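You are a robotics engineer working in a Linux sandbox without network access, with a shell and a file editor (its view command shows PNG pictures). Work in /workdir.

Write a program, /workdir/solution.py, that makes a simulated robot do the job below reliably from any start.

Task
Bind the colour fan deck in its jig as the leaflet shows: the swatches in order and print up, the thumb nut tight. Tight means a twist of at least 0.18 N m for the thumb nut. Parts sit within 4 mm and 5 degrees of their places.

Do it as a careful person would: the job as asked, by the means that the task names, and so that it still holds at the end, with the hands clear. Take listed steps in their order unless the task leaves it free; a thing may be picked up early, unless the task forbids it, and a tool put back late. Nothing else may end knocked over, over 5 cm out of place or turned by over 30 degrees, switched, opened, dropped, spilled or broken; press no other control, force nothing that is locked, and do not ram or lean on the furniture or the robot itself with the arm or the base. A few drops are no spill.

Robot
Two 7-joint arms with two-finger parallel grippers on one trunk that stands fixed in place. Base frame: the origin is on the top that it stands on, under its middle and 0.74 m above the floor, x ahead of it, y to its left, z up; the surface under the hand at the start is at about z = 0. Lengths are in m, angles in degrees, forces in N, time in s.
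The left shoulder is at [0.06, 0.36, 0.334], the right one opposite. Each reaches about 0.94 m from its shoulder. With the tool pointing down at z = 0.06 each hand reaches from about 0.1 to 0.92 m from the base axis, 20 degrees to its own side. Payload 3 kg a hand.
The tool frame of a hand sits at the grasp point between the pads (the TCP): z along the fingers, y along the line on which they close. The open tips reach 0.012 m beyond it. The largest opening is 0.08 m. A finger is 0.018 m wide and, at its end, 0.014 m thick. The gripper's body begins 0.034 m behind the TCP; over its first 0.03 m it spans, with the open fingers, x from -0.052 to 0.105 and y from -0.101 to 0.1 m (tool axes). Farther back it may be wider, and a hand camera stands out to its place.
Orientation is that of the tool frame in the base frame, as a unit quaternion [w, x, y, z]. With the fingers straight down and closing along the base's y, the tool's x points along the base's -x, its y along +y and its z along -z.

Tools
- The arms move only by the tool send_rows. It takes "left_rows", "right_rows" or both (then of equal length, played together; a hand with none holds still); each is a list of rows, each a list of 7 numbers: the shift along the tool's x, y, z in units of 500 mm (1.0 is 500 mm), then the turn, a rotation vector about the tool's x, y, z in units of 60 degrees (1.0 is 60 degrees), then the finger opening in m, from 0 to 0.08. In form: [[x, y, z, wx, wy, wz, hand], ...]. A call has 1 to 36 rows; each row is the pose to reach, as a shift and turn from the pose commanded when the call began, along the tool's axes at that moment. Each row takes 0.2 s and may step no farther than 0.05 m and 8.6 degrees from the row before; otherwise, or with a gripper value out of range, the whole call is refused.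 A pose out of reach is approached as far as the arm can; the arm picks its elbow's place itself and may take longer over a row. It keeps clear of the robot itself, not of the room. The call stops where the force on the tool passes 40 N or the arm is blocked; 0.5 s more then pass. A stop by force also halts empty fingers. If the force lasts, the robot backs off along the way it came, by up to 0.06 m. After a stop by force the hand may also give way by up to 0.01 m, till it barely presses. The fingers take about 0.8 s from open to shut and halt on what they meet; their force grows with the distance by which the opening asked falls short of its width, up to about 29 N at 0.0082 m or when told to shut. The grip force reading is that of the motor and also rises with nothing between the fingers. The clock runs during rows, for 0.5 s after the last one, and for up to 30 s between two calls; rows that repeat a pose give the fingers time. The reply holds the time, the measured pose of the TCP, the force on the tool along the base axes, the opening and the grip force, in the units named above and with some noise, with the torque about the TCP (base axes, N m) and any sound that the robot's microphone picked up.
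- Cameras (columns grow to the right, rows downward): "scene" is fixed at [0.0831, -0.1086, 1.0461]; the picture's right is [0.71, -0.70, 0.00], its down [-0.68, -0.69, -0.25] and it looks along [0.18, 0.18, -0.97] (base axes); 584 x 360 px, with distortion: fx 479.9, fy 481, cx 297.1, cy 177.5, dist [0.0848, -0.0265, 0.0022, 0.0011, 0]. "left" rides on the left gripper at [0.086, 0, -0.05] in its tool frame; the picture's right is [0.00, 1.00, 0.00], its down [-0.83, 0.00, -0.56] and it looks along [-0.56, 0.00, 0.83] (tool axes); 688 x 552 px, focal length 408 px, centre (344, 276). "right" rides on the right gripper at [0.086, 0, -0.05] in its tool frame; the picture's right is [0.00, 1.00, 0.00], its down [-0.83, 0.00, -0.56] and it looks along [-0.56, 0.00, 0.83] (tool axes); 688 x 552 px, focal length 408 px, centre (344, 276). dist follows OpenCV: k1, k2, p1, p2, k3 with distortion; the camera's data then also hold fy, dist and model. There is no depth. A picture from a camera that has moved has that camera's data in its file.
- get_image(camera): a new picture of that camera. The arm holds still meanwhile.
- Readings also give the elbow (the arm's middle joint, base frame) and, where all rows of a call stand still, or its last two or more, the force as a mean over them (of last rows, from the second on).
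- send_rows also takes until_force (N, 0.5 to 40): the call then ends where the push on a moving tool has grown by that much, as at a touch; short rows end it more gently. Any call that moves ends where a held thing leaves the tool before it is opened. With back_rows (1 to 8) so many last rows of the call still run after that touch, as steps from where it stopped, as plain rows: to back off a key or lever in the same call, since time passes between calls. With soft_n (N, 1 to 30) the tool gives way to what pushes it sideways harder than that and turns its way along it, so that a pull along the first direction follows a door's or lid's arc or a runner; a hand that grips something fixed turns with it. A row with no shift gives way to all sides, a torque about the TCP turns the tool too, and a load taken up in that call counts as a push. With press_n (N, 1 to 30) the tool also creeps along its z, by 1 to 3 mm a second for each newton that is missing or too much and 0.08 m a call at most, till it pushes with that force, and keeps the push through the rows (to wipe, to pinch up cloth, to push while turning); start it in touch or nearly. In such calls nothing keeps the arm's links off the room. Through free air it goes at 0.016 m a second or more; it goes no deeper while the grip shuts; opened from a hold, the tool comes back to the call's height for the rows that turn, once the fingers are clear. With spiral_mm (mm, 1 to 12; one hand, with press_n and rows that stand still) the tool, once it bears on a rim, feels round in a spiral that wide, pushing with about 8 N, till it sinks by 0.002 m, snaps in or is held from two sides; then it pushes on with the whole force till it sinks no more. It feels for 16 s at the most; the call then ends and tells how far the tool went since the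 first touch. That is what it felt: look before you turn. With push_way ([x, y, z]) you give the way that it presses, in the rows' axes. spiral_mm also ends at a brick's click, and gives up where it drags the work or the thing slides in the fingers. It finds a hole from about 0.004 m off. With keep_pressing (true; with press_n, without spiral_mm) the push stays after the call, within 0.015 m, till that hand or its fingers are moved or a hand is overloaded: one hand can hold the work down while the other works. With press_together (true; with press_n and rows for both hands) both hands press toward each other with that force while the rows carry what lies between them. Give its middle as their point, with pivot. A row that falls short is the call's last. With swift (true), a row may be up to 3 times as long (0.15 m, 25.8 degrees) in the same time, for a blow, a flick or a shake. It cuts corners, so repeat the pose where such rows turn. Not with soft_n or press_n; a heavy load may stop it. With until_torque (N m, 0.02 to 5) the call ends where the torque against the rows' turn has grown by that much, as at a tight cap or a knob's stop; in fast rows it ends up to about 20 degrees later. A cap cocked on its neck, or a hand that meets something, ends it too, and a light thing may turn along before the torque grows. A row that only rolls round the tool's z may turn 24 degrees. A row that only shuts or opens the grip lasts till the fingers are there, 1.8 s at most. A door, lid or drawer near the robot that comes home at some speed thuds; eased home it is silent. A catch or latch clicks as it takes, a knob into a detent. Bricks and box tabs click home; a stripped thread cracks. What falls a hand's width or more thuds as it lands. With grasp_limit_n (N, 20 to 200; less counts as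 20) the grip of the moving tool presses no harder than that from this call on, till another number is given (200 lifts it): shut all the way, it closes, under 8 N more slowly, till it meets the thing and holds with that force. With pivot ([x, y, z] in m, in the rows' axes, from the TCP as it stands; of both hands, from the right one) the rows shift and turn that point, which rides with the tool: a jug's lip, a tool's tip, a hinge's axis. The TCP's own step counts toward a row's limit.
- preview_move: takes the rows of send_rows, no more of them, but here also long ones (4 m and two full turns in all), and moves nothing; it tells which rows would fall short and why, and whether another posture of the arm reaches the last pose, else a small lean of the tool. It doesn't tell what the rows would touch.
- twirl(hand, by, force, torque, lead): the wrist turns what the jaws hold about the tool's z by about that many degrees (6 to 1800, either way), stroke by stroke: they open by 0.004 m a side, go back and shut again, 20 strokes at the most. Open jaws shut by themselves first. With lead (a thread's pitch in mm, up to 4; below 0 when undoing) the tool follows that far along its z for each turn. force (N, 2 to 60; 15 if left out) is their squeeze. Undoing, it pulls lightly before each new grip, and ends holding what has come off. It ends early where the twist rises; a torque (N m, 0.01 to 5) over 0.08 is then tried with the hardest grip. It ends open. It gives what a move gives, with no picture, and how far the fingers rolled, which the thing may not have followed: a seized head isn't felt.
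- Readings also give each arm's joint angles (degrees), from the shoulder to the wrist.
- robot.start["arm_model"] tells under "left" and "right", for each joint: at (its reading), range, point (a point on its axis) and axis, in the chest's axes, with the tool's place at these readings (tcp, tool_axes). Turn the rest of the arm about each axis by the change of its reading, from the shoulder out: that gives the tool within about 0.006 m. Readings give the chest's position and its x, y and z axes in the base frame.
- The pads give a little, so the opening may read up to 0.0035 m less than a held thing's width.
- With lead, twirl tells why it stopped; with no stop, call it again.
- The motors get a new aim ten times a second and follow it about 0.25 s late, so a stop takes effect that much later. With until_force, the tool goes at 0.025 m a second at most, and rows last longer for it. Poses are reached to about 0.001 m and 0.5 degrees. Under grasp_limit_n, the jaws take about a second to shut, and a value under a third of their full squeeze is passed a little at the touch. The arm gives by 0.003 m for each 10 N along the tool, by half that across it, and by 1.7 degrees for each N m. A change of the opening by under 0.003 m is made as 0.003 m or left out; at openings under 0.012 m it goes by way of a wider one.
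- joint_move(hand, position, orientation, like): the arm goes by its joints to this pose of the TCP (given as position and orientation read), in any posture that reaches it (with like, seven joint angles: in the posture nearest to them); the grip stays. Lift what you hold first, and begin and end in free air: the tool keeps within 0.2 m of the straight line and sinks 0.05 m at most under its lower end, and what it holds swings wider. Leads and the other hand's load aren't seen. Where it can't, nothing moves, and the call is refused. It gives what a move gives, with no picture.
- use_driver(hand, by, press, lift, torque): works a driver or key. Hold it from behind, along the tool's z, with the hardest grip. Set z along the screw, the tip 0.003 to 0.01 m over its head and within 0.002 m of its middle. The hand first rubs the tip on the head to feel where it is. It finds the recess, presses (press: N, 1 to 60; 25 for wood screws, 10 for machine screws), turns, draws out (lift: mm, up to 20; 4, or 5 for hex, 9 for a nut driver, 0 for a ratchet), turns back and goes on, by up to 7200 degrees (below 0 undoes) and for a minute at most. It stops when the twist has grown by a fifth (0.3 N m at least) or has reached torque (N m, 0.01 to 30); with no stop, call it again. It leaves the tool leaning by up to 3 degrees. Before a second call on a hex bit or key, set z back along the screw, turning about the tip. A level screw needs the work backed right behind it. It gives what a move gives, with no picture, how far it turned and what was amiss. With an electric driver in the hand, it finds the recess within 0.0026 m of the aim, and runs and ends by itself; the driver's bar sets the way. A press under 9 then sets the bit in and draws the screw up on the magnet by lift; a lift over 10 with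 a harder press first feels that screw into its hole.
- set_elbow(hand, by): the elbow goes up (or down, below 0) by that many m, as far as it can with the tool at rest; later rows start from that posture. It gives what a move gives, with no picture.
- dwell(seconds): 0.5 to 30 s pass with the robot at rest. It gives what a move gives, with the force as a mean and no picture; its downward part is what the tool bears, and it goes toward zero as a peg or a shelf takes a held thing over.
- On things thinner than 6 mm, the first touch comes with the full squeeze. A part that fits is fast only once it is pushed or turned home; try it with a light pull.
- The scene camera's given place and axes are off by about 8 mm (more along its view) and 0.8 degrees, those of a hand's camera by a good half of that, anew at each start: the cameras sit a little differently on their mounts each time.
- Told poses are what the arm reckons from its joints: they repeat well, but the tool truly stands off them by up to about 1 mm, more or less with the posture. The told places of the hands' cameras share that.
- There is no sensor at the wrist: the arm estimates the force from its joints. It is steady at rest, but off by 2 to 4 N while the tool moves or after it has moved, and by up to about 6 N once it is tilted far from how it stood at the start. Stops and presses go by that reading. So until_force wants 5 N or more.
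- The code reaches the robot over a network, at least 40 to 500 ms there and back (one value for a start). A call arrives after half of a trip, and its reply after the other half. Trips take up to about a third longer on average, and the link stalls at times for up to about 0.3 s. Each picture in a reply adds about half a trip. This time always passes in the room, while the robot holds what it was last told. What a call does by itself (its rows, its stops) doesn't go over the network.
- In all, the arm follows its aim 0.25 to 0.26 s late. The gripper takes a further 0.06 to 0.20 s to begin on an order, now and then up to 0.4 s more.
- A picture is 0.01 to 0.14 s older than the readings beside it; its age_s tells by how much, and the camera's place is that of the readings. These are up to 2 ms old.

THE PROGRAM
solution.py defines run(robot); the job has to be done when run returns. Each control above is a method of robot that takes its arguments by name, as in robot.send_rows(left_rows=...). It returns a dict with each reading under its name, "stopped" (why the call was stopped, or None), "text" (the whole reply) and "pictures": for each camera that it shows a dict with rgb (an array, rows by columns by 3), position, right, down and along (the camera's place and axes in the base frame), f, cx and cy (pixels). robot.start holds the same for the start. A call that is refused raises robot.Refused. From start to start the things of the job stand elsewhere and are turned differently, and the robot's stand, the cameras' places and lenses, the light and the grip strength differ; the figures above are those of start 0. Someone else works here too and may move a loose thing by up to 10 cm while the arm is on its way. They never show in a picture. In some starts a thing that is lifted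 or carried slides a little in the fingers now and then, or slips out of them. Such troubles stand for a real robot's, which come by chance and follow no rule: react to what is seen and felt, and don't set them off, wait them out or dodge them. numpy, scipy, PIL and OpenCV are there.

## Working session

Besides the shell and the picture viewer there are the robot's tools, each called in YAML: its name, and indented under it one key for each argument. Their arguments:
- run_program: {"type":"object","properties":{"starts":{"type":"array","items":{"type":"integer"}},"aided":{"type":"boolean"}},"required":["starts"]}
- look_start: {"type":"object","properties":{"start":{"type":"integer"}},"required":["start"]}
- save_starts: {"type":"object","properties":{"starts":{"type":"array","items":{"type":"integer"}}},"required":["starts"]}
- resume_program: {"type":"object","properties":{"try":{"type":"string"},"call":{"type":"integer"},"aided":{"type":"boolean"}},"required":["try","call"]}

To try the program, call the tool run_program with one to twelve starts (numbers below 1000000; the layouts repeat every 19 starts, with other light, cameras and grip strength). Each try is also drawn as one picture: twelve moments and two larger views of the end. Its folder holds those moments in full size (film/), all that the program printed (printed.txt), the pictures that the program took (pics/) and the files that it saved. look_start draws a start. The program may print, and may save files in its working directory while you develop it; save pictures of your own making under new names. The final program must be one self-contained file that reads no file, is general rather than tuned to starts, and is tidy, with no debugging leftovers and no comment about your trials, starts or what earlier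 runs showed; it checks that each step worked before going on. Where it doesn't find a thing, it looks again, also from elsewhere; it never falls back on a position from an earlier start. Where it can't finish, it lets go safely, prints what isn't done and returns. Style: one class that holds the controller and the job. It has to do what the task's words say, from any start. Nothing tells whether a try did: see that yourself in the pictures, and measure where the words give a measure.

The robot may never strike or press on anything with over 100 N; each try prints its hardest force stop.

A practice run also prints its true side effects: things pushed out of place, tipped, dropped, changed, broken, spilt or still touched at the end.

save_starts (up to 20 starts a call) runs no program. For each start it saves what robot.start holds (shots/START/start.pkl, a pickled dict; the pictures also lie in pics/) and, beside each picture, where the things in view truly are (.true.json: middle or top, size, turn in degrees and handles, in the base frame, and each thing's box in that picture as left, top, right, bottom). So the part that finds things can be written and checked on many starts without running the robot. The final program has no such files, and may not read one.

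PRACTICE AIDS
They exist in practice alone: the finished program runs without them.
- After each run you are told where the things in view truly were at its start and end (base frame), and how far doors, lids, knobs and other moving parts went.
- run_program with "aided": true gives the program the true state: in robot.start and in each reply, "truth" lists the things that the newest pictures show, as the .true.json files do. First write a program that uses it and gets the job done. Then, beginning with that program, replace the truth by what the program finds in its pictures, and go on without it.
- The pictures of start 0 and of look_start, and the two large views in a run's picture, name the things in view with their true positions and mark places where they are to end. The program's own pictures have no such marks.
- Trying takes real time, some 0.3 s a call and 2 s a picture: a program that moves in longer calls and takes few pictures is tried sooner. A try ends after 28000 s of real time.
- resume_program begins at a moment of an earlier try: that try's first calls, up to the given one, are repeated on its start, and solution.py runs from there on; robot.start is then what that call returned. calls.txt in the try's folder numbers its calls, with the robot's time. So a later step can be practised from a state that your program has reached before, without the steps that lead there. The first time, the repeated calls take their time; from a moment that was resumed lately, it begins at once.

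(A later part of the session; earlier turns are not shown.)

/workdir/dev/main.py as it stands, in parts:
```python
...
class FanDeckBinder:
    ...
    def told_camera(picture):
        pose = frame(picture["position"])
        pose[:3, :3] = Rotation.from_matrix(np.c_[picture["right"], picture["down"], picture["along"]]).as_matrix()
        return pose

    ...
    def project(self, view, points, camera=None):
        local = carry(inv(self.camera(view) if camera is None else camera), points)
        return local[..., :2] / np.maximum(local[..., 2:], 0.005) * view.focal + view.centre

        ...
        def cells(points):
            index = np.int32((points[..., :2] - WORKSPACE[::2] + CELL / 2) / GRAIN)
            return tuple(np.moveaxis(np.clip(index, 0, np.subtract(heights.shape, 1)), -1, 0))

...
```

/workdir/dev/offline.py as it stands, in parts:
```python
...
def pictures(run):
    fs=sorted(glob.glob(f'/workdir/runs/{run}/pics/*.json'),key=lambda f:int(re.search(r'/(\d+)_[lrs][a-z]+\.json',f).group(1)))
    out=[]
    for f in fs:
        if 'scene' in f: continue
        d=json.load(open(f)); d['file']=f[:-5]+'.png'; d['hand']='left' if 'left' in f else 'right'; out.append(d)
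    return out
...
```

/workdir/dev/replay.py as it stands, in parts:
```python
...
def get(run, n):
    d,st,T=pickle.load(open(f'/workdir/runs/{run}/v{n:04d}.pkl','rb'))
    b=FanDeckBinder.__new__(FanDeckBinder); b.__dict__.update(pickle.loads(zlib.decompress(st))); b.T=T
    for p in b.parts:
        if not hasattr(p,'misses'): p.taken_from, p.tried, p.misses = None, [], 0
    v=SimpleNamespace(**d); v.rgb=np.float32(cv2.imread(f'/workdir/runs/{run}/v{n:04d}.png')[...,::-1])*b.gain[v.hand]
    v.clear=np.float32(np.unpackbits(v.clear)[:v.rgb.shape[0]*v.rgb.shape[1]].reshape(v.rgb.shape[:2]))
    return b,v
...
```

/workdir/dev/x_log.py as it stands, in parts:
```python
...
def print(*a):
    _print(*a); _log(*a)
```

View /tmp/a.png

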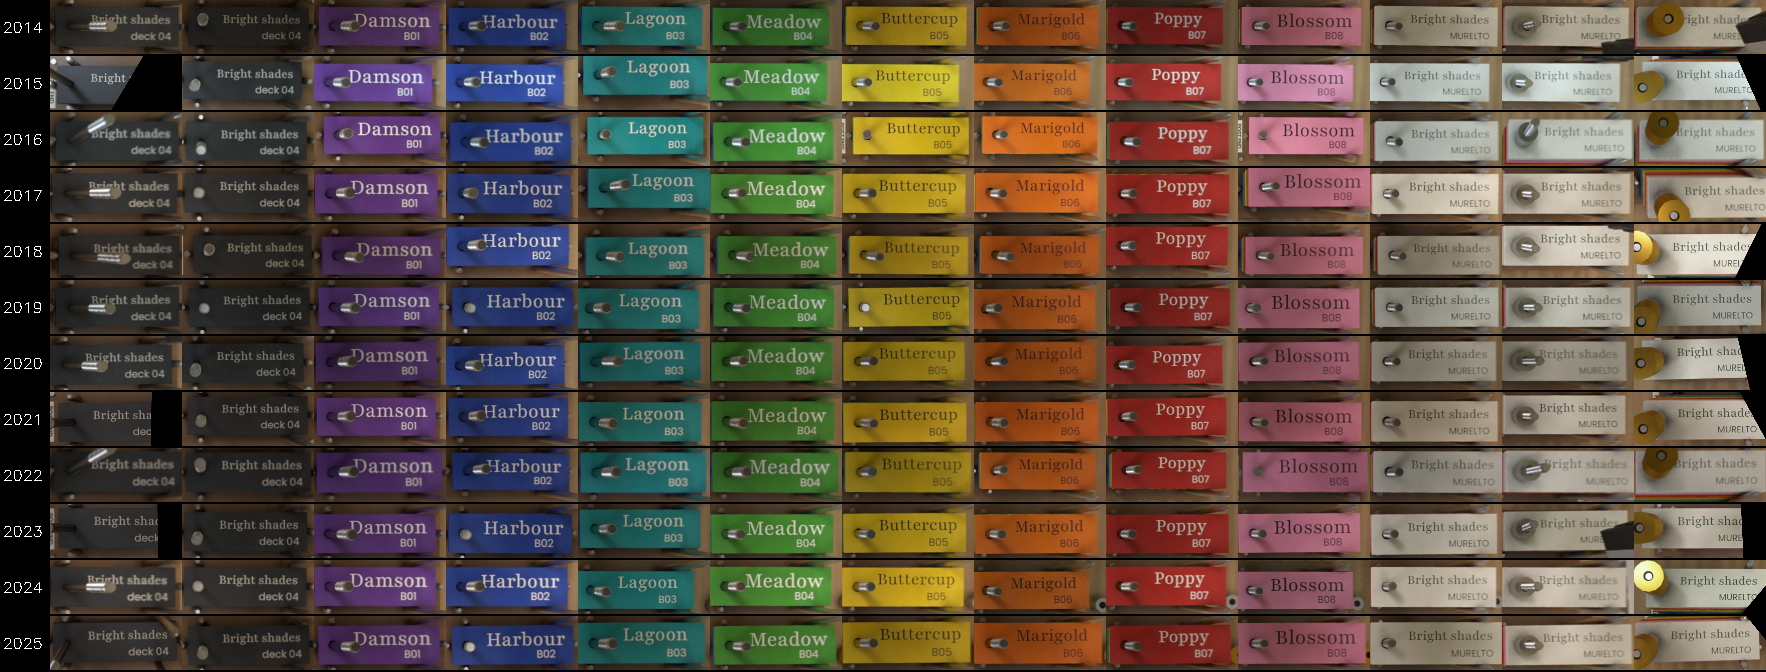

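View /workdir/runs/047_start2022/film.png

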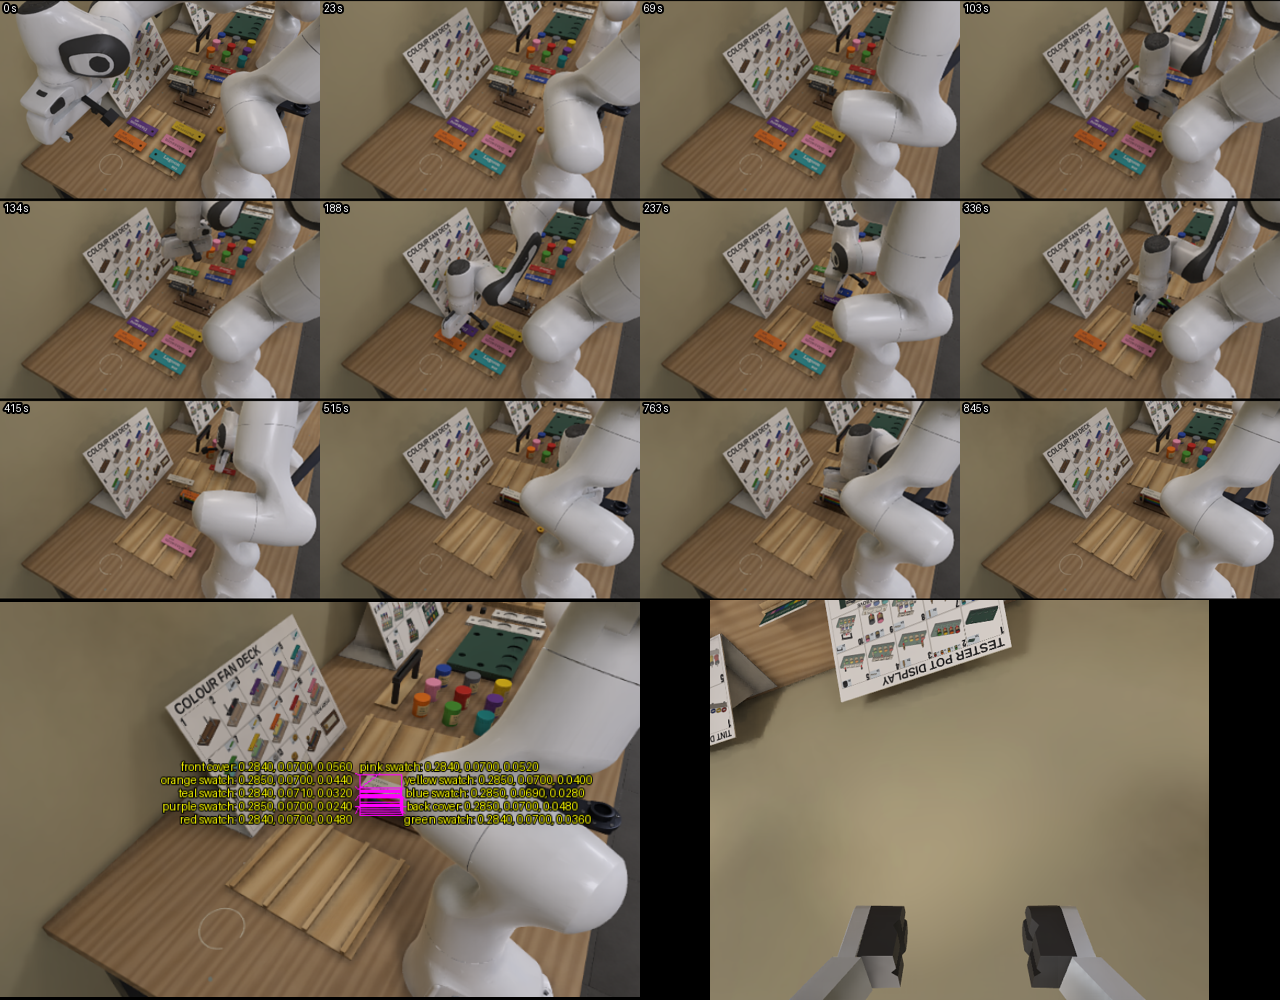

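run_program:
  starts: [2026,2027,2028,2029,2030,2031,2032,2033,2034,2035,2036,2037]

```text
start 2026: the program ran to its end; ended at 1070 s after 629 calls; force stops 0; side effects: none; picture: runs/048_start2026/film.png
truly, at the start (base frame, m): back cover middle [0.21, -0.117, 0.039], turned -11.0 degrees; purple swatch middle [0.357, 0.138, 0.016], turned -91.0 degrees; blue swatch middle [0.245, -0.277, 0.016], turned -92.0 degrees; teal swatch middle [0.199, 0.217, 0.016], turned 89.0 degrees; green swatch middle [0.404, -0.281, 0.016], turned -92.0 degrees; yellow swatch middle [0.195, 0.067, 0.016], turned -91.0 degrees; orange swatch middle [0.359, 0.213, 0.016], turned -91.0 degrees; red swatch middle [0.243, -0.352, 0.016], turned 88.0 degrees; pink swatch middle [0.197, 0.142, 0.016], turned -91.0 degrees; front cover middle [0.406, -0.206, 0.016], turned -92.0 degrees; spacer collar middle [0.129, -0.118, 0.005], turned 4.0 degrees; thumb nut middle [0.404, -0.336, 0.012], turned -112.0 degrees; leaflet middle [0.598, -0.067, 0.133], turned -88.0 degrees; ribbed drying board middle [0.325, -0.279, 0.007], turned -92.0 degrees; orange tester pot middle [0.404, -0.441, 0.026], turned -120.0 degrees; sign arch middle [0.479, -0.52, 0.048], turned -90.0 degrees
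truly, at the end (base frame, m): back cover middle [0.334, -0.08, 0.048], turned -90.0 degrees; purple swatch middle [0.335, -0.08, 0.024], turned -90.0 degrees; blue swatch middle [0.335, -0.08, 0.028], turned -89.0 degrees; teal swatch middle [0.334, -0.08, 0.032], turned -90.0 degrees; green swatch middle [0.334, -0.08, 0.036], turned -90.0 degrees; yellow swatch middle [0.335, -0.08, 0.04], turned -89.0 degrees; orange swatch middle [0.335, -0.08, 0.044], turned -89.0 degrees; red swatch middle [0.334, -0.08, 0.048], turned -90.0 degrees; pink swatch middle [0.334, -0.08, 0.052], turned -90.0 degrees; front cover middle [0.335, -0.08, 0.056], turned -90.0 degrees; spacer collar middle [0.287, -0.08, 0.062], turned 82.0 degrees; thumb nut middle [0.287, -0.08, 0.073], turned -120.0 degrees
Trying again: the thumb nut sits askew in the fingers.
Trying again: the spacer collar is no longer where it was.
The fan deck is bound.

start 2027: the program ran to its end; ended at 818 s after 441 calls; force stops 0; side effects: none; picture: runs/048_start2027/film.png
truly, at the start (base frame, m): back cover middle [0.168, 0.02, 0.031], turned 2.0 degrees; purple swatch middle [0.438, 0.162, 0.016], turned -91.0 degrees; blue swatch middle [0.233, -0.216, 0.016], turned -94.0 degrees; teal swatch middle [0.279, 0.239, 0.016], turned 89.0 degrees; green swatch middle [0.392, -0.228, 0.016], turned -94.0 degrees; yellow swatch middle [0.277, 0.089, 0.016], turned -91.0 degrees; orange swatch middle [0.439, 0.237, 0.016], turned -91.0 degrees; red swatch middle [0.227, -0.291, 0.016], turned 86.0 degrees; pink swatch middle [0.278, 0.164, 0.016], turned -91.0 degrees; front cover middle [0.398, -0.153, 0.016], turned -94.0 degrees; spacer collar middle [0.283, 0.037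, 0.005], turned 106.0 degrees; thumb nut middle [0.501, 0.002, 0.007], turned -101.0 degrees; leaflet middle [0.636, -0.092, 0.133], turned -91.0 degrees; sign arch middle [0.479, -0.47, 0.048], turned -90.0 degrees; orange tester pot middle [0.404, -0.391, 0.026], turned -120.0 degrees; ribbed drying board middle [0.358, 0.163, 0.007], turned -91.0 degrees
truly, at the end (base frame, m): back cover middle [0.334, -0.031, 0.048], turned -90.0 degrees; purple swatch middle [0.334, -0.03, 0.024], turned -90.0 degrees; blue swatch middle [0.334, -0.031, 0.028], turned -90.0 degrees; teal swatch middle [0.334, -0.03, 0.032], turned -90.0 degrees; green swatch middle [0.334, -0.03, 0.036], turned -90.0 degrees; yellow swatch middle [0.335, -0.029, 0.04], turned -90.0 degrees; red swatch middle [0.334, -0.029, 0.048], turned -90.0 degrees; pink swatch middle [0.334, -0.03, 0.052], turned -90.0 degrees; front cover middle [0.335, -0.03, 0.056], turned -90.0 degrees; spacer collar middle [0.286, -0.03, 0.062], turned -134.0 degrees; thumb nut middle [0.287, -0.03, 0.073], turned -136.0 degrees
The fan deck is bound.

start 2028: the program ran to its end; ended at 1029 s after 505 calls; force stops 0; side effects: none; picture: runs/048_start2028/film.png
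truly, at the start (base frame, m): back cover middle [0.121, 0.118, 0.031], turned 23.0 degrees; purple swatch middle [0.389, 0.17, 0.016], turned -97.0 degrees; blue swatch middle [0.241, -0.222, 0.016], turned -91.0 degrees; teal swatch middle [0.24, 0.265, 0.016], turned 83.0 degrees; green swatch middle [0.401, -0.225, 0.016], turned -91.0 degrees; yellow swatch middle [0.22, 0.117, 0.016], turned -97.0 degrees; orange swatch middle [0.398, 0.245, 0.016], turned -97.0 degrees; red swatch middle [0.24, -0.297, 0.016], turned 89.0 degrees; pink swatch middle [0.23, 0.191, 0.016], turned -97.0 degrees; front cover middle [0.403, -0.151, 0.016], turned -91.0 degrees; spacer collar middle [0.399, 0.022, 0.005], turned -17.0 degrees; thumb nut middle [0.475, -0.034, 0.007], turned -64.0 degrees; leaflet middle [0.636, 0.008, 0.133], turned -93.0 degrees
truly, at the end (base frame, m): back cover middle [0.334, -0.03, 0.048], turned -90.0 degrees; purple swatch middle [0.334, -0.03, 0.024], turned -90.0 degrees; blue swatch middle [0.334, -0.031, 0.028], turned -89.0 degrees; teal swatch middle [0.334, -0.03, 0.032], turned -90.0 degrees; green swatch middle [0.334, -0.03, 0.036], turned -90.0 degrees; yellow swatch middle [0.334, -0.03, 0.04], turned -89.0 degrees; orange swatch middle [0.334, -0.03, 0.044], turned -89.0 degrees; red swatch middle [0.334, -0.03, 0.048], turned -89.0 degrees; pink swatch middle [0.334, -0.03, 0.052], turned -90.0 degrees; front cover middle [0.334, -0.03, 0.056], turned -90.0 degrees; spacer collar middle [0.286, -0.03, 0.062], turned -83.0 degrees; thumb nut middle [0.287, -0.031, 0.073], turned -97.0 degrees
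Trying again: the thumb nut sits askew in the fingers.
The fan deck is bound.

start 2029: the program ran to its end; ended at 1027 s after 525 calls; force stops 1, the hardest at 40 N; side effects: none; picture: runs/048_start2029/film.png
truly, at the start (base frame, m): back cover middle [0.365, 0.124, 0.045], turned -134.0 degrees; purple swatch middle [0.351, 0.218, 0.016], turned -90.0 degrees; blue swatch middle [0.146, -0.138, 0.016], turned -100.0 degrees; teal swatch middle [0.191, 0.293, 0.016], turned 90.0 degrees; green swatch middle [0.303, -0.164, 0.016], turned -100.0 degrees; yellow swatch middle [0.19, 0.143, 0.016], turned -90.0 degrees; orange swatch middle [0.351, 0.293, 0.016], turned -90.0 degrees; red swatch middle [0.133, -0.212, 0.016], turned 80.0 degrees; pink swatch middle [0.191, 0.218, 0.016], turned -90.0 degrees; front cover middle [0.316, -0.091, 0.016], turned -100.0 degrees; spacer collar middle [0.468, 0.324, 0.005], turned 43.0 degrees; thumb nut middle [0.422, -0.254, 0.007], turned -56.0 degrees; leaflet middle [0.634, 0.119, 0.133], turned -86.0 degrees; ribbed drying board middle [0.271, 0.218, 0.007], turned -90.0 degrees
truly, at the end (base frame, m): back cover middle [0.336, 0.02, 0.048], turned -90.0 degrees; purple swatch middle [0.336, 0.02, 0.024], turned -89.0 degrees; blue swatch middle [0.336, 0.019, 0.028], turned -89.0 degrees; teal swatch middle [0.336, 0.02, 0.032], turned -89.0 degrees; green swatch middle [0.336, 0.02, 0.036], turned -89.0 degrees; yellow swatch middle [0.335, 0.02, 0.04], turned -90.0 degrees; orange swatch middle [0.335, 0.02, 0.044], turned -89.0 degrees; red swatch middle [0.335, 0.02, 0.048], turned -89.0 degrees; pink swatch middle [0.335, 0.02, 0.052], turned -90.0 degrees; front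 cover middle [0.335, 0.02, 0.056], turned -89.0 degrees; spacer collar middle [0.289, 0.019, 0.062], turned 82.0 degrees; thumb nut middle [0.288, 0.019, 0.073], turned -8.0 degrees
Trying again: the teal swatch sits askew in the fingers.
The fan deck is bound.

start 2030: the program ran to its end; ended at 933 s after 504 calls; force stops 0; side effects: none; picture: runs/048_start2030/film.png
truly, at the start (base frame, m): back cover middle [0.265, -0.236, 0.044], turned -131.0 degrees; purple swatch middle [0.444, 0.106, 0.016], turned -82.0 degrees; blue swatch middle [0.239, -0.326, 0.016], turned -90.0 degrees; teal swatch middle [0.276, 0.16, 0.016], turned 98.0 degrees; green swatch middle [0.399, -0.325, 0.016], turned -90.0 degrees; yellow swatch middle [0.296, 0.011, 0.016], turned -82.0 degrees; orange swatch middle [0.435, 0.181, 0.016], turned -82.0 degrees; red swatch middle [0.239, -0.401, 0.016], turned 90.0 degrees; pink swatch middle [0.286, 0.085, 0.016], turned -82.0 degrees; front cover middle [0.398, -0.25, 0.016], turned -90.0 degrees; spacer collar middle [0.479, -0.137, 0.005], turned -133.0 degrees; thumb nut middle [0.399, -0.4, 0.012], turned 90.0 degrees; leaflet middle [0.637, -0.123, 0.133], turned -88.0 degrees; sign arch middle [0.479, -0.57, 0.048], turned -90.0 degrees; orange tester pot middle [0.404, -0.491, 0.026], turned -120.0 degrees; ribbed drying board middle [0.365, 0.096, 0.007], turned -82.0 degrees
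truly, at the end (base frame, m): back cover middle [0.336, -0.13, 0.048], turned -89.0 degrees; purple swatch middle [0.336, -0.131, 0.024], turned -90.0 degrees; blue swatch middle [0.335, -0.131, 0.028], turned -89.0 degrees; teal swatch middle [0.335, -0.13, 0.032], turned -89.0 degrees; green swatch middle [0.335, -0.131, 0.036], turned -89.0 degrees; yellow swatch middle [0.336, -0.13, 0.04], turned -89.0 degrees; orange swatch middle [0.335, -0.131, 0.044], turned -89.0 degrees; red swatch middle [0.335, -0.13, 0.048], turned -89.0 degrees; pink swatch middle [0.335, -0.131, 0.052], turned -89.0 degrees; front cover middle [0.336, -0.131, 0.056], turned -89.0 degrees; spacer collar middle [0.288, -0.131, 0.062], turned -134.0 degrees; thumb nut middle [0.288, -0.131, 0.073], turned 95.0 degrees
The fan deck is bound.

start 2031: the program ran to its end; ended at 779 s after 433 calls; force stops 0; side effects: none; picture: runs/048_start2031/film.png
truly, at the start (base frame, m): back cover middle [0.368, -0.058, 0.031], turned -83.0 degrees; purple swatch middle [0.41, 0.119, 0.016], turned -74.0 degrees; blue swatch middle [0.253, -0.315, 0.016], turned -90.0 degrees; teal swatch middle [0.236, 0.147, 0.016], turned 106.0 degrees; green swatch middle [0.413, -0.315, 0.016], turned -90.0 degrees; yellow swatch middle [0.278, 0.003, 0.016], turned -74.0 degrees; orange swatch middle [0.389, 0.191, 0.016], turned -74.0 degrees; red swatch middle [0.253, -0.39, 0.016], turned 90.0 degrees; pink swatch middle [0.257, 0.075, 0.016], turned -74.0 degrees; front cover middle [0.412, -0.24, 0.016], turned -90.0 degrees; spacer collar middle [0.204, -0.131, 0.005], turned -3.0 degrees; thumb nut middle [0.579, -0.427, 0.007], turned -144.0 degrees; leaflet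 middle [0.62, -0.133, 0.133], turned -94.0 degrees; sign arch middle [0.479, -0.57, 0.048], turned -90.0 degrees; orange tester pot middle [0.404, -0.491, 0.026], turned -120.0 degrees; ribbed drying board middle [0.333, -0.315, 0.007], turned -90.0 degrees
truly, at the end (base frame, m): back cover middle [0.334, -0.13, 0.048], turned -90.0 degrees; purple swatch middle [0.335, -0.13, 0.024], turned -90.0 degrees; blue swatch middle [0.335, -0.13, 0.028], turned -90.0 degrees; teal swatch middle [0.334, -0.129, 0.032], turned -90.0 degrees; green swatch middle [0.334, -0.13, 0.036], turned -90.0 degrees; yellow swatch middle [0.334, -0.129, 0.04], turned -90.0 degrees; orange swatch middle [0.334, -0.129, 0.044], turned -90.0 degrees; red swatch middle [0.334, -0.129, 0.048], turned -90.0 degrees; pink swatch middle [0.334, -0.129, 0.052], turned -90.0 degrees; front cover middle [0.334, -0.13, 0.056], turned -90.0 degrees; spacer collar middle [0.287, -0.13, 0.062], turned -143.0 degrees; thumb nut middle [0.287, -0.13, 0.073], turned 144.0 degrees
The fan deck is bound.

start 2032: the program ran to its end; ended at 1056 s after 488 calls; force stops 0; side effects: none; picture: runs/048_start2032/film.png
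truly, at the start (base frame, m): back cover middle [0.159, -0.066, 0.035], turned -95.0 degrees; purple swatch middle [0.315, 0.154, 0.016], turned -97.0 degrees; blue swatch middle [0.249, -0.228, 0.016], turned -89.0 degrees; teal swatch middle [0.166, 0.249, 0.016], turned 83.0 degrees; green swatch middle [0.409, -0.226, 0.016], turned -89.0 degrees; yellow swatch middle [0.146, 0.101, 0.016], turned -97.0 degrees; orange swatch middle [0.324, 0.229, 0.016], turned -97.0 degrees; red swatch middle [0.25, -0.303, 0.016], turned 91.0 degrees; pink swatch middle [0.156, 0.175, 0.016], turned -97.0 degrees; front cover middle [0.408, -0.151, 0.016], turned -89.0 degrees; spacer collar middle [0.431, 0.112, 0.005], turned 42.0 degrees; thumb nut middle [0.434, -0.077, 0.007], turned -159.0 degrees; leaflet middle [0.593, 0.01, 0.133], turned -90.0 degrees; sign arch middle [0.429, -0.47, 0.048], turned -90.0 degrees; ribbed drying board middle [0.329, -0.227, 0.007], turned -89.0 degrees; orange tester pot middle [0.354, -0.391, 0.026], turned -120.0 degrees
truly, at the end (base frame, m): back cover middle [0.284, -0.03, 0.048], turned -90.0 degrees; purple swatch middle [0.285, -0.03, 0.024], turned -89.0 degrees; blue swatch middle [0.284, -0.03, 0.028], turned -89.0 degrees; teal swatch middle [0.284, -0.031, 0.032], turned -89.0 degrees; green swatch middle [0.284, -0.03, 0.036], turned -89.0 degrees; yellow swatch middle [0.284, -0.03, 0.04], turned -89.0 degrees; orange swatch middle [0.284, -0.03, 0.044], turned -89.0 degrees; red swatch middle [0.284, -0.03, 0.048], turned -89.0 degrees; pink swatch middle [0.284, -0.03, 0.052], turned -89.0 degrees; front cover middle [0.284, -0.03, 0.056], turned -89.0 degrees; spacer collar middle [0.236, -0.031, 0.062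], turned 13.0 degrees; thumb nut middle [0.237, -0.031, 0.073], turned 168.0 degrees
Trying again: the teal swatch sits askew in the fingers.
The fan deck is bound.

start 2033: the program ran to its end; ended at 915 s after 457 calls; force stops 0; side effects: none; picture: runs/048_start2033/film.png
truly, at the start (base frame, m): back cover middle [0.391, 0.036, 0.044], turned -124.0 degrees; purple swatch middle [0.363, 0.155, 0.016], turned -89.0 degrees; blue swatch middle [0.297, -0.227, 0.016], turned -84.0 degrees; teal swatch middle [0.202, 0.227, 0.016], turned 91.0 degrees; green swatch middle [0.456, -0.209, 0.016], turned -84.0 degrees; yellow swatch middle [0.205, 0.077, 0.016], turned -89.0 degrees; orange swatch middle [0.362, 0.23, 0.016], turned -89.0 degrees; red swatch middle [0.305, -0.301, 0.016], turned 96.0 degrees; pink swatch middle [0.203, 0.152, 0.016], turned -89.0 degrees; front cover middle [0.448, -0.135, 0.016], turned -84.0 degrees; spacer collar middle [0.332, 0.31, 0.005], turned -29.0 degrees; thumb nut middle [0.464, -0.284, 0.012], turned 96.0 degrees; leaflet middle [0.638, -0.011, 0.133], turned -91.0 degrees; ribbed drying board middle [0.376, -0.218, 0.007], turned -84.0 degrees; orange tester pot middle [0.404, -0.391, 0.026], turned -120.0 degrees; sign arch middle [0.479, -0.47, 0.048], turned -90.0 degrees
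truly, at the end (base frame, m): back cover middle [0.335, -0.03, 0.048], turned -90.0 degrees; purple swatch middle [0.334, -0.03, 0.024], turned -90.0 degrees; blue swatch middle [0.335, -0.031, 0.028], turned -89.0 degrees; teal swatch middle [0.335, -0.03, 0.032], turned -89.0 degrees; green swatch middle [0.335, -0.03, 0.036], turned -90.0 degrees; yellow swatch middle [0.335, -0.03, 0.04], turned -89.0 degrees; orange swatch middle [0.335, -0.031, 0.044], turned -89.0 degrees; red swatch middle [0.335, -0.03, 0.048], turned -89.0 degrees; pink swatch middle [0.335, -0.03, 0.052], turned -89.0 degrees; front cover middle [0.335, -0.03, 0.056], turned -89.0 degrees; spacer collar middle [0.288, -0.03, 0.062], turned 116.0 degrees; thumb nut middle [0.288, -0.03, 0.073], turned -174.0 degrees
The fan deck is bound.

start 2034: the program ran to its end; ended at 1133 s after 562 calls; force stops 0; side effects: none; picture: runs/048_start2034/film.png
truly, at the start (base frame, m): back cover middle [0.132, -0.098, 0.031], turned -120.0 degrees; purple swatch middle [0.373, 0.059, 0.016], turned -90.0 degrees; blue swatch middle [0.215, -0.32, 0.016], turned -91.0 degrees; teal swatch middle [0.212, 0.133, 0.016], turned 90.0 degrees; green swatch middle [0.375, -0.323, 0.016], turned -91.0 degrees; yellow swatch middle [0.214, -0.017, 0.016], turned -90.0 degrees; orange swatch middle [0.372, 0.134, 0.016], turned -90.0 degrees; red swatch middle [0.213, -0.395, 0.016], turned 89.0 degrees; pink swatch middle [0.213, 0.058, 0.016], turned -90.0 degrees; front cover middle [0.376, -0.248, 0.016], turned -91.0 degrees; spacer collar middle [0.113, -0.023, 0.005], turned -31.0 degrees; thumb nut middle [0.484, -0.401, 0.007], turned 16.0 degrees; leaflet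 middle [0.566, -0.117, 0.133], turned -91.0 degrees; sign arch middle [0.429, -0.57, 0.048], turned -90.0 degrees; orange tester pot middle [0.354, -0.491, 0.026], turned -120.0 degrees; ribbed drying board middle [0.295, -0.321, 0.007], turned -91.0 degrees
truly, at the end (base frame, m): back cover middle [0.284, -0.13, 0.048], turned -90.0 degrees; purple swatch middle [0.285, -0.13, 0.024], turned -90.0 degrees; blue swatch middle [0.285, -0.13, 0.028], turned -90.0 degrees; teal swatch middle [0.285, -0.131, 0.032], turned -89.0 degrees; green swatch middle [0.284, -0.13, 0.036], turned -89.0 degrees; yellow swatch middle [0.285, -0.13, 0.04], turned -89.0 degrees; orange swatch middle [0.284, -0.13, 0.044], turned -89.0 degrees; red swatch middle [0.284, -0.13, 0.048], turned -89.0 degrees; pink swatch middle [0.285, -0.131, 0.052], turned -89.0 degrees; front cover middle [0.285, -0.13, 0.056], turned -89.0 degrees; spacer collar middle [0.237, -0.13, 0.062], turned 129.0 degrees; thumb nut middle [0.237, -0.13, 0.073], turned -34.0 degrees
Trying again: the red swatch sits askew in the fingers.
Trying again: the right arm has no room to turn the thumb nut.
The fan deck is bound.

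start 2035: the program ran to its end; ended at 1145 s after 573 calls; force stops 0; side effects: none; picture: runs/048_start2035/film.png
truly, at the start (base frame, m): back cover middle [0.226, 0.343, 0.042], turned 24.0 degrees; purple swatch middle [0.385, 0.619, 0.016], turned -74.0 degrees; blue swatch middle [0.273, 0.18, 0.016], turned -90.0 degrees; teal swatch middle [0.21, 0.646, 0.016], turned 106.0 degrees; green swatch middle [0.433, 0.18, 0.016], turned -90.0 degrees; yellow swatch middle [0.252, 0.502, 0.016], turned -74.0 degrees; orange swatch middle [0.364, 0.691, 0.016], turned -74.0 degrees; red swatch middle [0.273, 0.105, 0.016], turned 90.0 degrees; pink swatch middle [0.231, 0.574, 0.016], turned -74.0 degrees; front cover middle [0.433, 0.255, 0.016], turned -90.0 degrees; thumb nut middle [0.059, 0.152, 0.007], turned -83.0 degrees; sign arch middle [0.479, -0.07, 0.048], turned -90.0 degrees; arch holder middle [0.495, -0.07, 0.011], turned -90.0 degrees; orange tester pot middle [0.404, 0.009, 0.026], turned -120.0 degrees; pink tester pot middle [0.404, -0.073, 0.026], turned -60.0 degrees; leaflet middle [0.621, 0.356, 0.133], turned -88.0 degrees
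truly, at the end (base frame, m): back cover middle [0.335, 0.37, 0.048], turned -91.0 degrees; purple swatch middle [0.336, 0.37, 0.024], turned -91.0 degrees; blue swatch middle [0.336, 0.37, 0.028], turned -91.0 degrees; teal swatch middle [0.336, 0.371, 0.032], turned -91.0 degrees; green swatch middle [0.335, 0.37, 0.036], turned -91.0 degrees; yellow swatch middle [0.335, 0.371, 0.04], turned -91.0 degrees; orange swatch middle [0.335, 0.37, 0.044], turned -91.0 degrees; red swatch middle [0.335, 0.371, 0.048], turned -91.0 degrees; pink swatch middle [0.335, 0.371, 0.052], turned -91.0 degrees; front cover middle [0.335, 0.371, 0.056], turned -91.0 degrees; spacer collar middle [0.289, 0.371, 0.062], turned 121.0 degrees
The fan deck is bound.

start 2036: the program ran to its end; ended at 870 s after 449 calls; force stops 0; side effects: none; picture: runs/048_start2036/film.png
truly, at the start (base frame, m): back cover middle [0.414, -0.187, 0.035], turned 92.0 degrees; purple swatch middle [0.336, 0.077, 0.016], turned -99.0 degrees; blue swatch middle [0.287, -0.316, 0.016], turned -90.0 degrees; teal swatch middle [0.189, 0.175, 0.016], turned 81.0 degrees; green swatch middle [0.447, -0.315, 0.016], turned -90.0 degrees; yellow swatch middle [0.167, 0.027, 0.016], turned -99.0 degrees; orange swatch middle [0.347, 0.151, 0.016], turned -99.0 degrees; red swatch middle [0.287, -0.391, 0.016], turned 90.0 degrees; pink swatch middle [0.178, 0.101, 0.016], turned -99.0 degrees; front cover middle [0.447, -0.24, 0.016], turned -90.0 degrees; spacer collar middle [0.466, -0.045, 0.005], turned -99.0 degrees; thumb nut middle [0.447, -0.39, 0.012], turned 90.0 degrees; leaflet middle [0.623, -0.095, 0.133], turned -90.0 degrees; ribbed drying board middle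 [0.367, -0.316, 0.007], turned -90.0 degrees; orange tester pot middle [0.404, -0.491, 0.026], turned -120.0 degrees; green tester pot middle [0.322, -0.491, 0.026], turned -105.0 degrees
truly, at the end (base frame, m): back cover middle [0.335, -0.13, 0.048], turned -90.0 degrees; purple swatch middle [0.335, -0.13, 0.024], turned -90.0 degrees; blue swatch middle [0.334, -0.13, 0.028], turned -89.0 degrees; teal swatch middle [0.335, -0.13, 0.032], turned -90.0 degrees; green swatch middle [0.334, -0.13, 0.036], turned -90.0 degrees; yellow swatch middle [0.335, -0.13, 0.04], turned -89.0 degrees; orange swatch middle [0.335, -0.13, 0.044], turned -90.0 degrees; red swatch middle [0.334, -0.13, 0.048], turned -89.0 degrees; pink swatch middle [0.334, -0.13, 0.052], turned -89.0 degrees; front cover middle [0.335, -0.13, 0.056], turned -89.0 degrees; spacer collar middle [0.287, -0.131, 0.062], turned -118.0 degrees; thumb nut middle [0.287, -0.13, 0.073], turned -176.0 degrees
The fan deck is bound.

start 2037: the program ran to its end; ended at 820 s after 438 calls; force stops 0; side effects: none; picture: runs/048_start2037/film.png
truly, at the start (base frame, m): back cover middle [0.305, 0.037, 0.043], turned 107.0 degrees; purple swatch middle [0.375, 0.161, 0.016], turned -90.0 degrees; blue swatch middle [0.263, -0.228, 0.016], turned -91.0 degrees; teal swatch middle [0.215, 0.236, 0.016], turned 90.0 degrees; green swatch middle [0.423, -0.23, 0.016], turned -91.0 degrees; yellow swatch middle [0.215, 0.086, 0.016], turned -90.0 degrees; orange swatch middle [0.375, 0.236, 0.016], turned -90.0 degrees; pink swatch middle [0.215, 0.161, 0.016], turned -90.0 degrees; front cover middle [0.424, -0.155, 0.016], turned -91.0 degrees; spacer collar middle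 [0.454, 0.344, 0.005], turned 0.0 degrees; thumb nut middle [0.544, -0.266, 0.007], turned -44.0 degrees; leaflet middle [0.618, -0.009, 0.133], turned -89.0 degrees; ribbed drying board middle [0.343, -0.229, 0.007], turned -91.0 degrees; ribbed drying board middle [0.295, 0.161, 0.007], turned -90.0 degrees; sign arch middle [0.479, -0.47, 0.048], turned -90.0 degrees
truly, at the end (base frame, m): back cover middle [0.336, -0.03, 0.048], turned -91.0 degrees; purple swatch middle [0.336, -0.03, 0.024], turned -91.0 degrees; blue swatch middle [0.336, -0.029, 0.028], turned -90.0 degrees; teal swatch middle [0.335, -0.029, 0.032], turned -91.0 degrees; green swatch middle [0.336, -0.03, 0.036], turned -91.0 degrees; yellow swatch middle [0.336, -0.029, 0.04], turned -91.0 degrees; orange swatch middle [0.336, -0.029, 0.044], turned -91.0 degrees; red swatch middle [0.335, -0.029, 0.048], turned -91.0 degrees; pink swatch middle [0.336, -0.03, 0.052], turned -91.0 degrees; front cover middle [0.336, -0.03, 0.056], turned -91.0 degrees; spacer collar middle [0.288, -0.029, 0.062], turned 39.0 degrees; thumb nut middle [0.288, -0.029, 0.073], turned -112.0 degrees
The fan deck is bound.
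```

```bash
cd /workdir/dev; python3 - 048 < sheet.py; python3 - <<'E'
from offline import *
b,_=get('043_start1017',567)
ps=pictures('048_start2026'); out=[]
for d in ps[-52:]:
    tool=b.told_camera(d)@inv(b.mount[d['hand']])
    out.append('%s:%d,%d,%d'%(d['file'].split('/')[-1][:5],*(tool[:3,3]*1000)))
print(' '.join(out))
E
```

```text
494_l:287,-77,91 496_l:287,-77,97 499_l:285,-78,95 501_l:285,-77,97 504_l:286,-78,95 506_l:287,-78,97 509_l:285,-78,95 511_l:285,-78,98 517_l:401,-280,112 527_r:484,-280,289 530_r:410,-292,168 533_r:410,-271,167 540_l:279,-70,185 543_l:279,-85,185 546_l:278,-71,185 549_l:279,-86,185 553_l:287,-79,116 556_l:291,-83,301 559_l:291,-94,184 562_l:277,-86,184 566_l:285,-78,116 569_l:286,-79,97 572_l:286,-79,77 580_l:286,-77,115 583_l:286,-77,96 587_l:286,-77,79 589_l:286,-77,85 592_l:285,-78,78 594_l:284,-77,85 597_l:287,-78,78 599_l:287,-77,84 602_l:286,-78,78 604_l:286,-77,85 609_l:282,-78,78 611_l:282,-77,85 615_l:288,-78,71 618_l:288,-77,134 624_r:411,-292,169 627_r:411,-271,169 633_l:278,-69,185 636_l:278,-83,185 641_l:400,-280,112 643_l:400,-280,43 646_l:401,-280,18 653_l:286,-76,112 655_l:286,-77,98 659_l:286,-77,88 662_l:286,-78,85 666_l:287,-78,83 670_l:285,-77,82 674_l:287,-78,81 680_l:288,-76,134
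```

View /tmp/a.png

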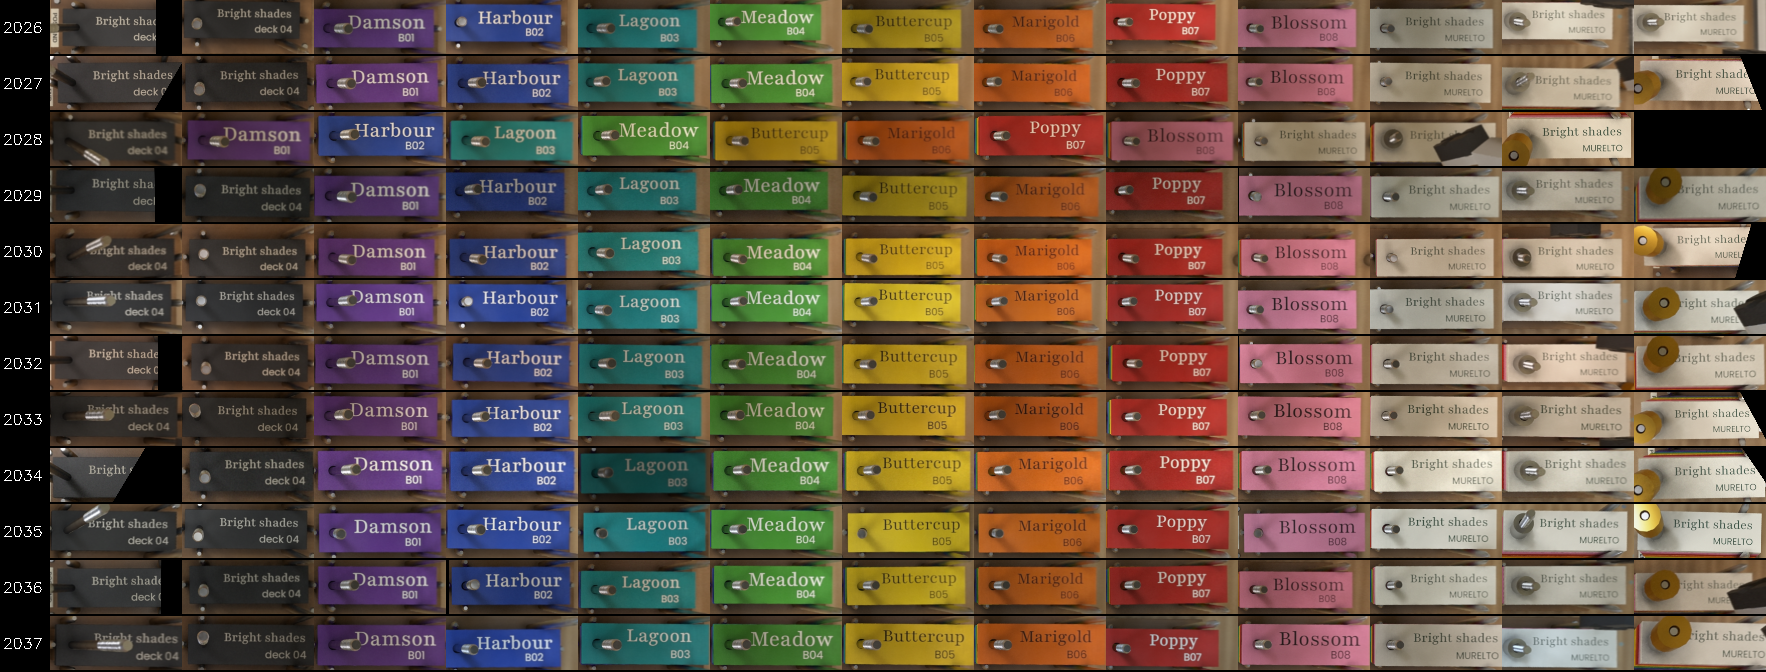

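```bash
cd /workdir/dev; python3 - <<'E'
from offline import *
b,_=get('043_start1017',567)
ps=pictures('048_start2026'); cells=[]
for d in ps:
    n=int(d['file'].split('/')[-1].split('_')[0])
    tool=b.told_camera(d)@inv(b.mount[d['hand']])
    if 440<n<=618 and norm(tool[:2,3]-(0.286,-0.08))<0.02:
        v=SimpleNamespace(focal=d['f'],centre=np.array([d['cx'],d['cy']])); c=b.told_camera(d)
        px=b.project(v,np.array([0.287,-0.08,0.073]),c); s=norm(c[:3,3]-(0.287,-0.08,0.073))/0.125
        im=cv2.warpAffine(cv2.imread(d['file']),np.array([[s,0,90-s*px[0]],[0,s,90-s*px[1]]]),(180,180))
        cv2.putText(im,'%d z%d'%(n,tool[2,3]*1000),(2,14),0,0.5,(0,255,255)); cells.append(im)
cells+= [cells[0]*0]*(-len(cells)%9)
cv2.imwrite('/tmp/a.png',np.concatenate([np.concatenate(cells[i:i+9],1) for i in range(0,len(cells),9)]))
E
```

```text
(no output)
```

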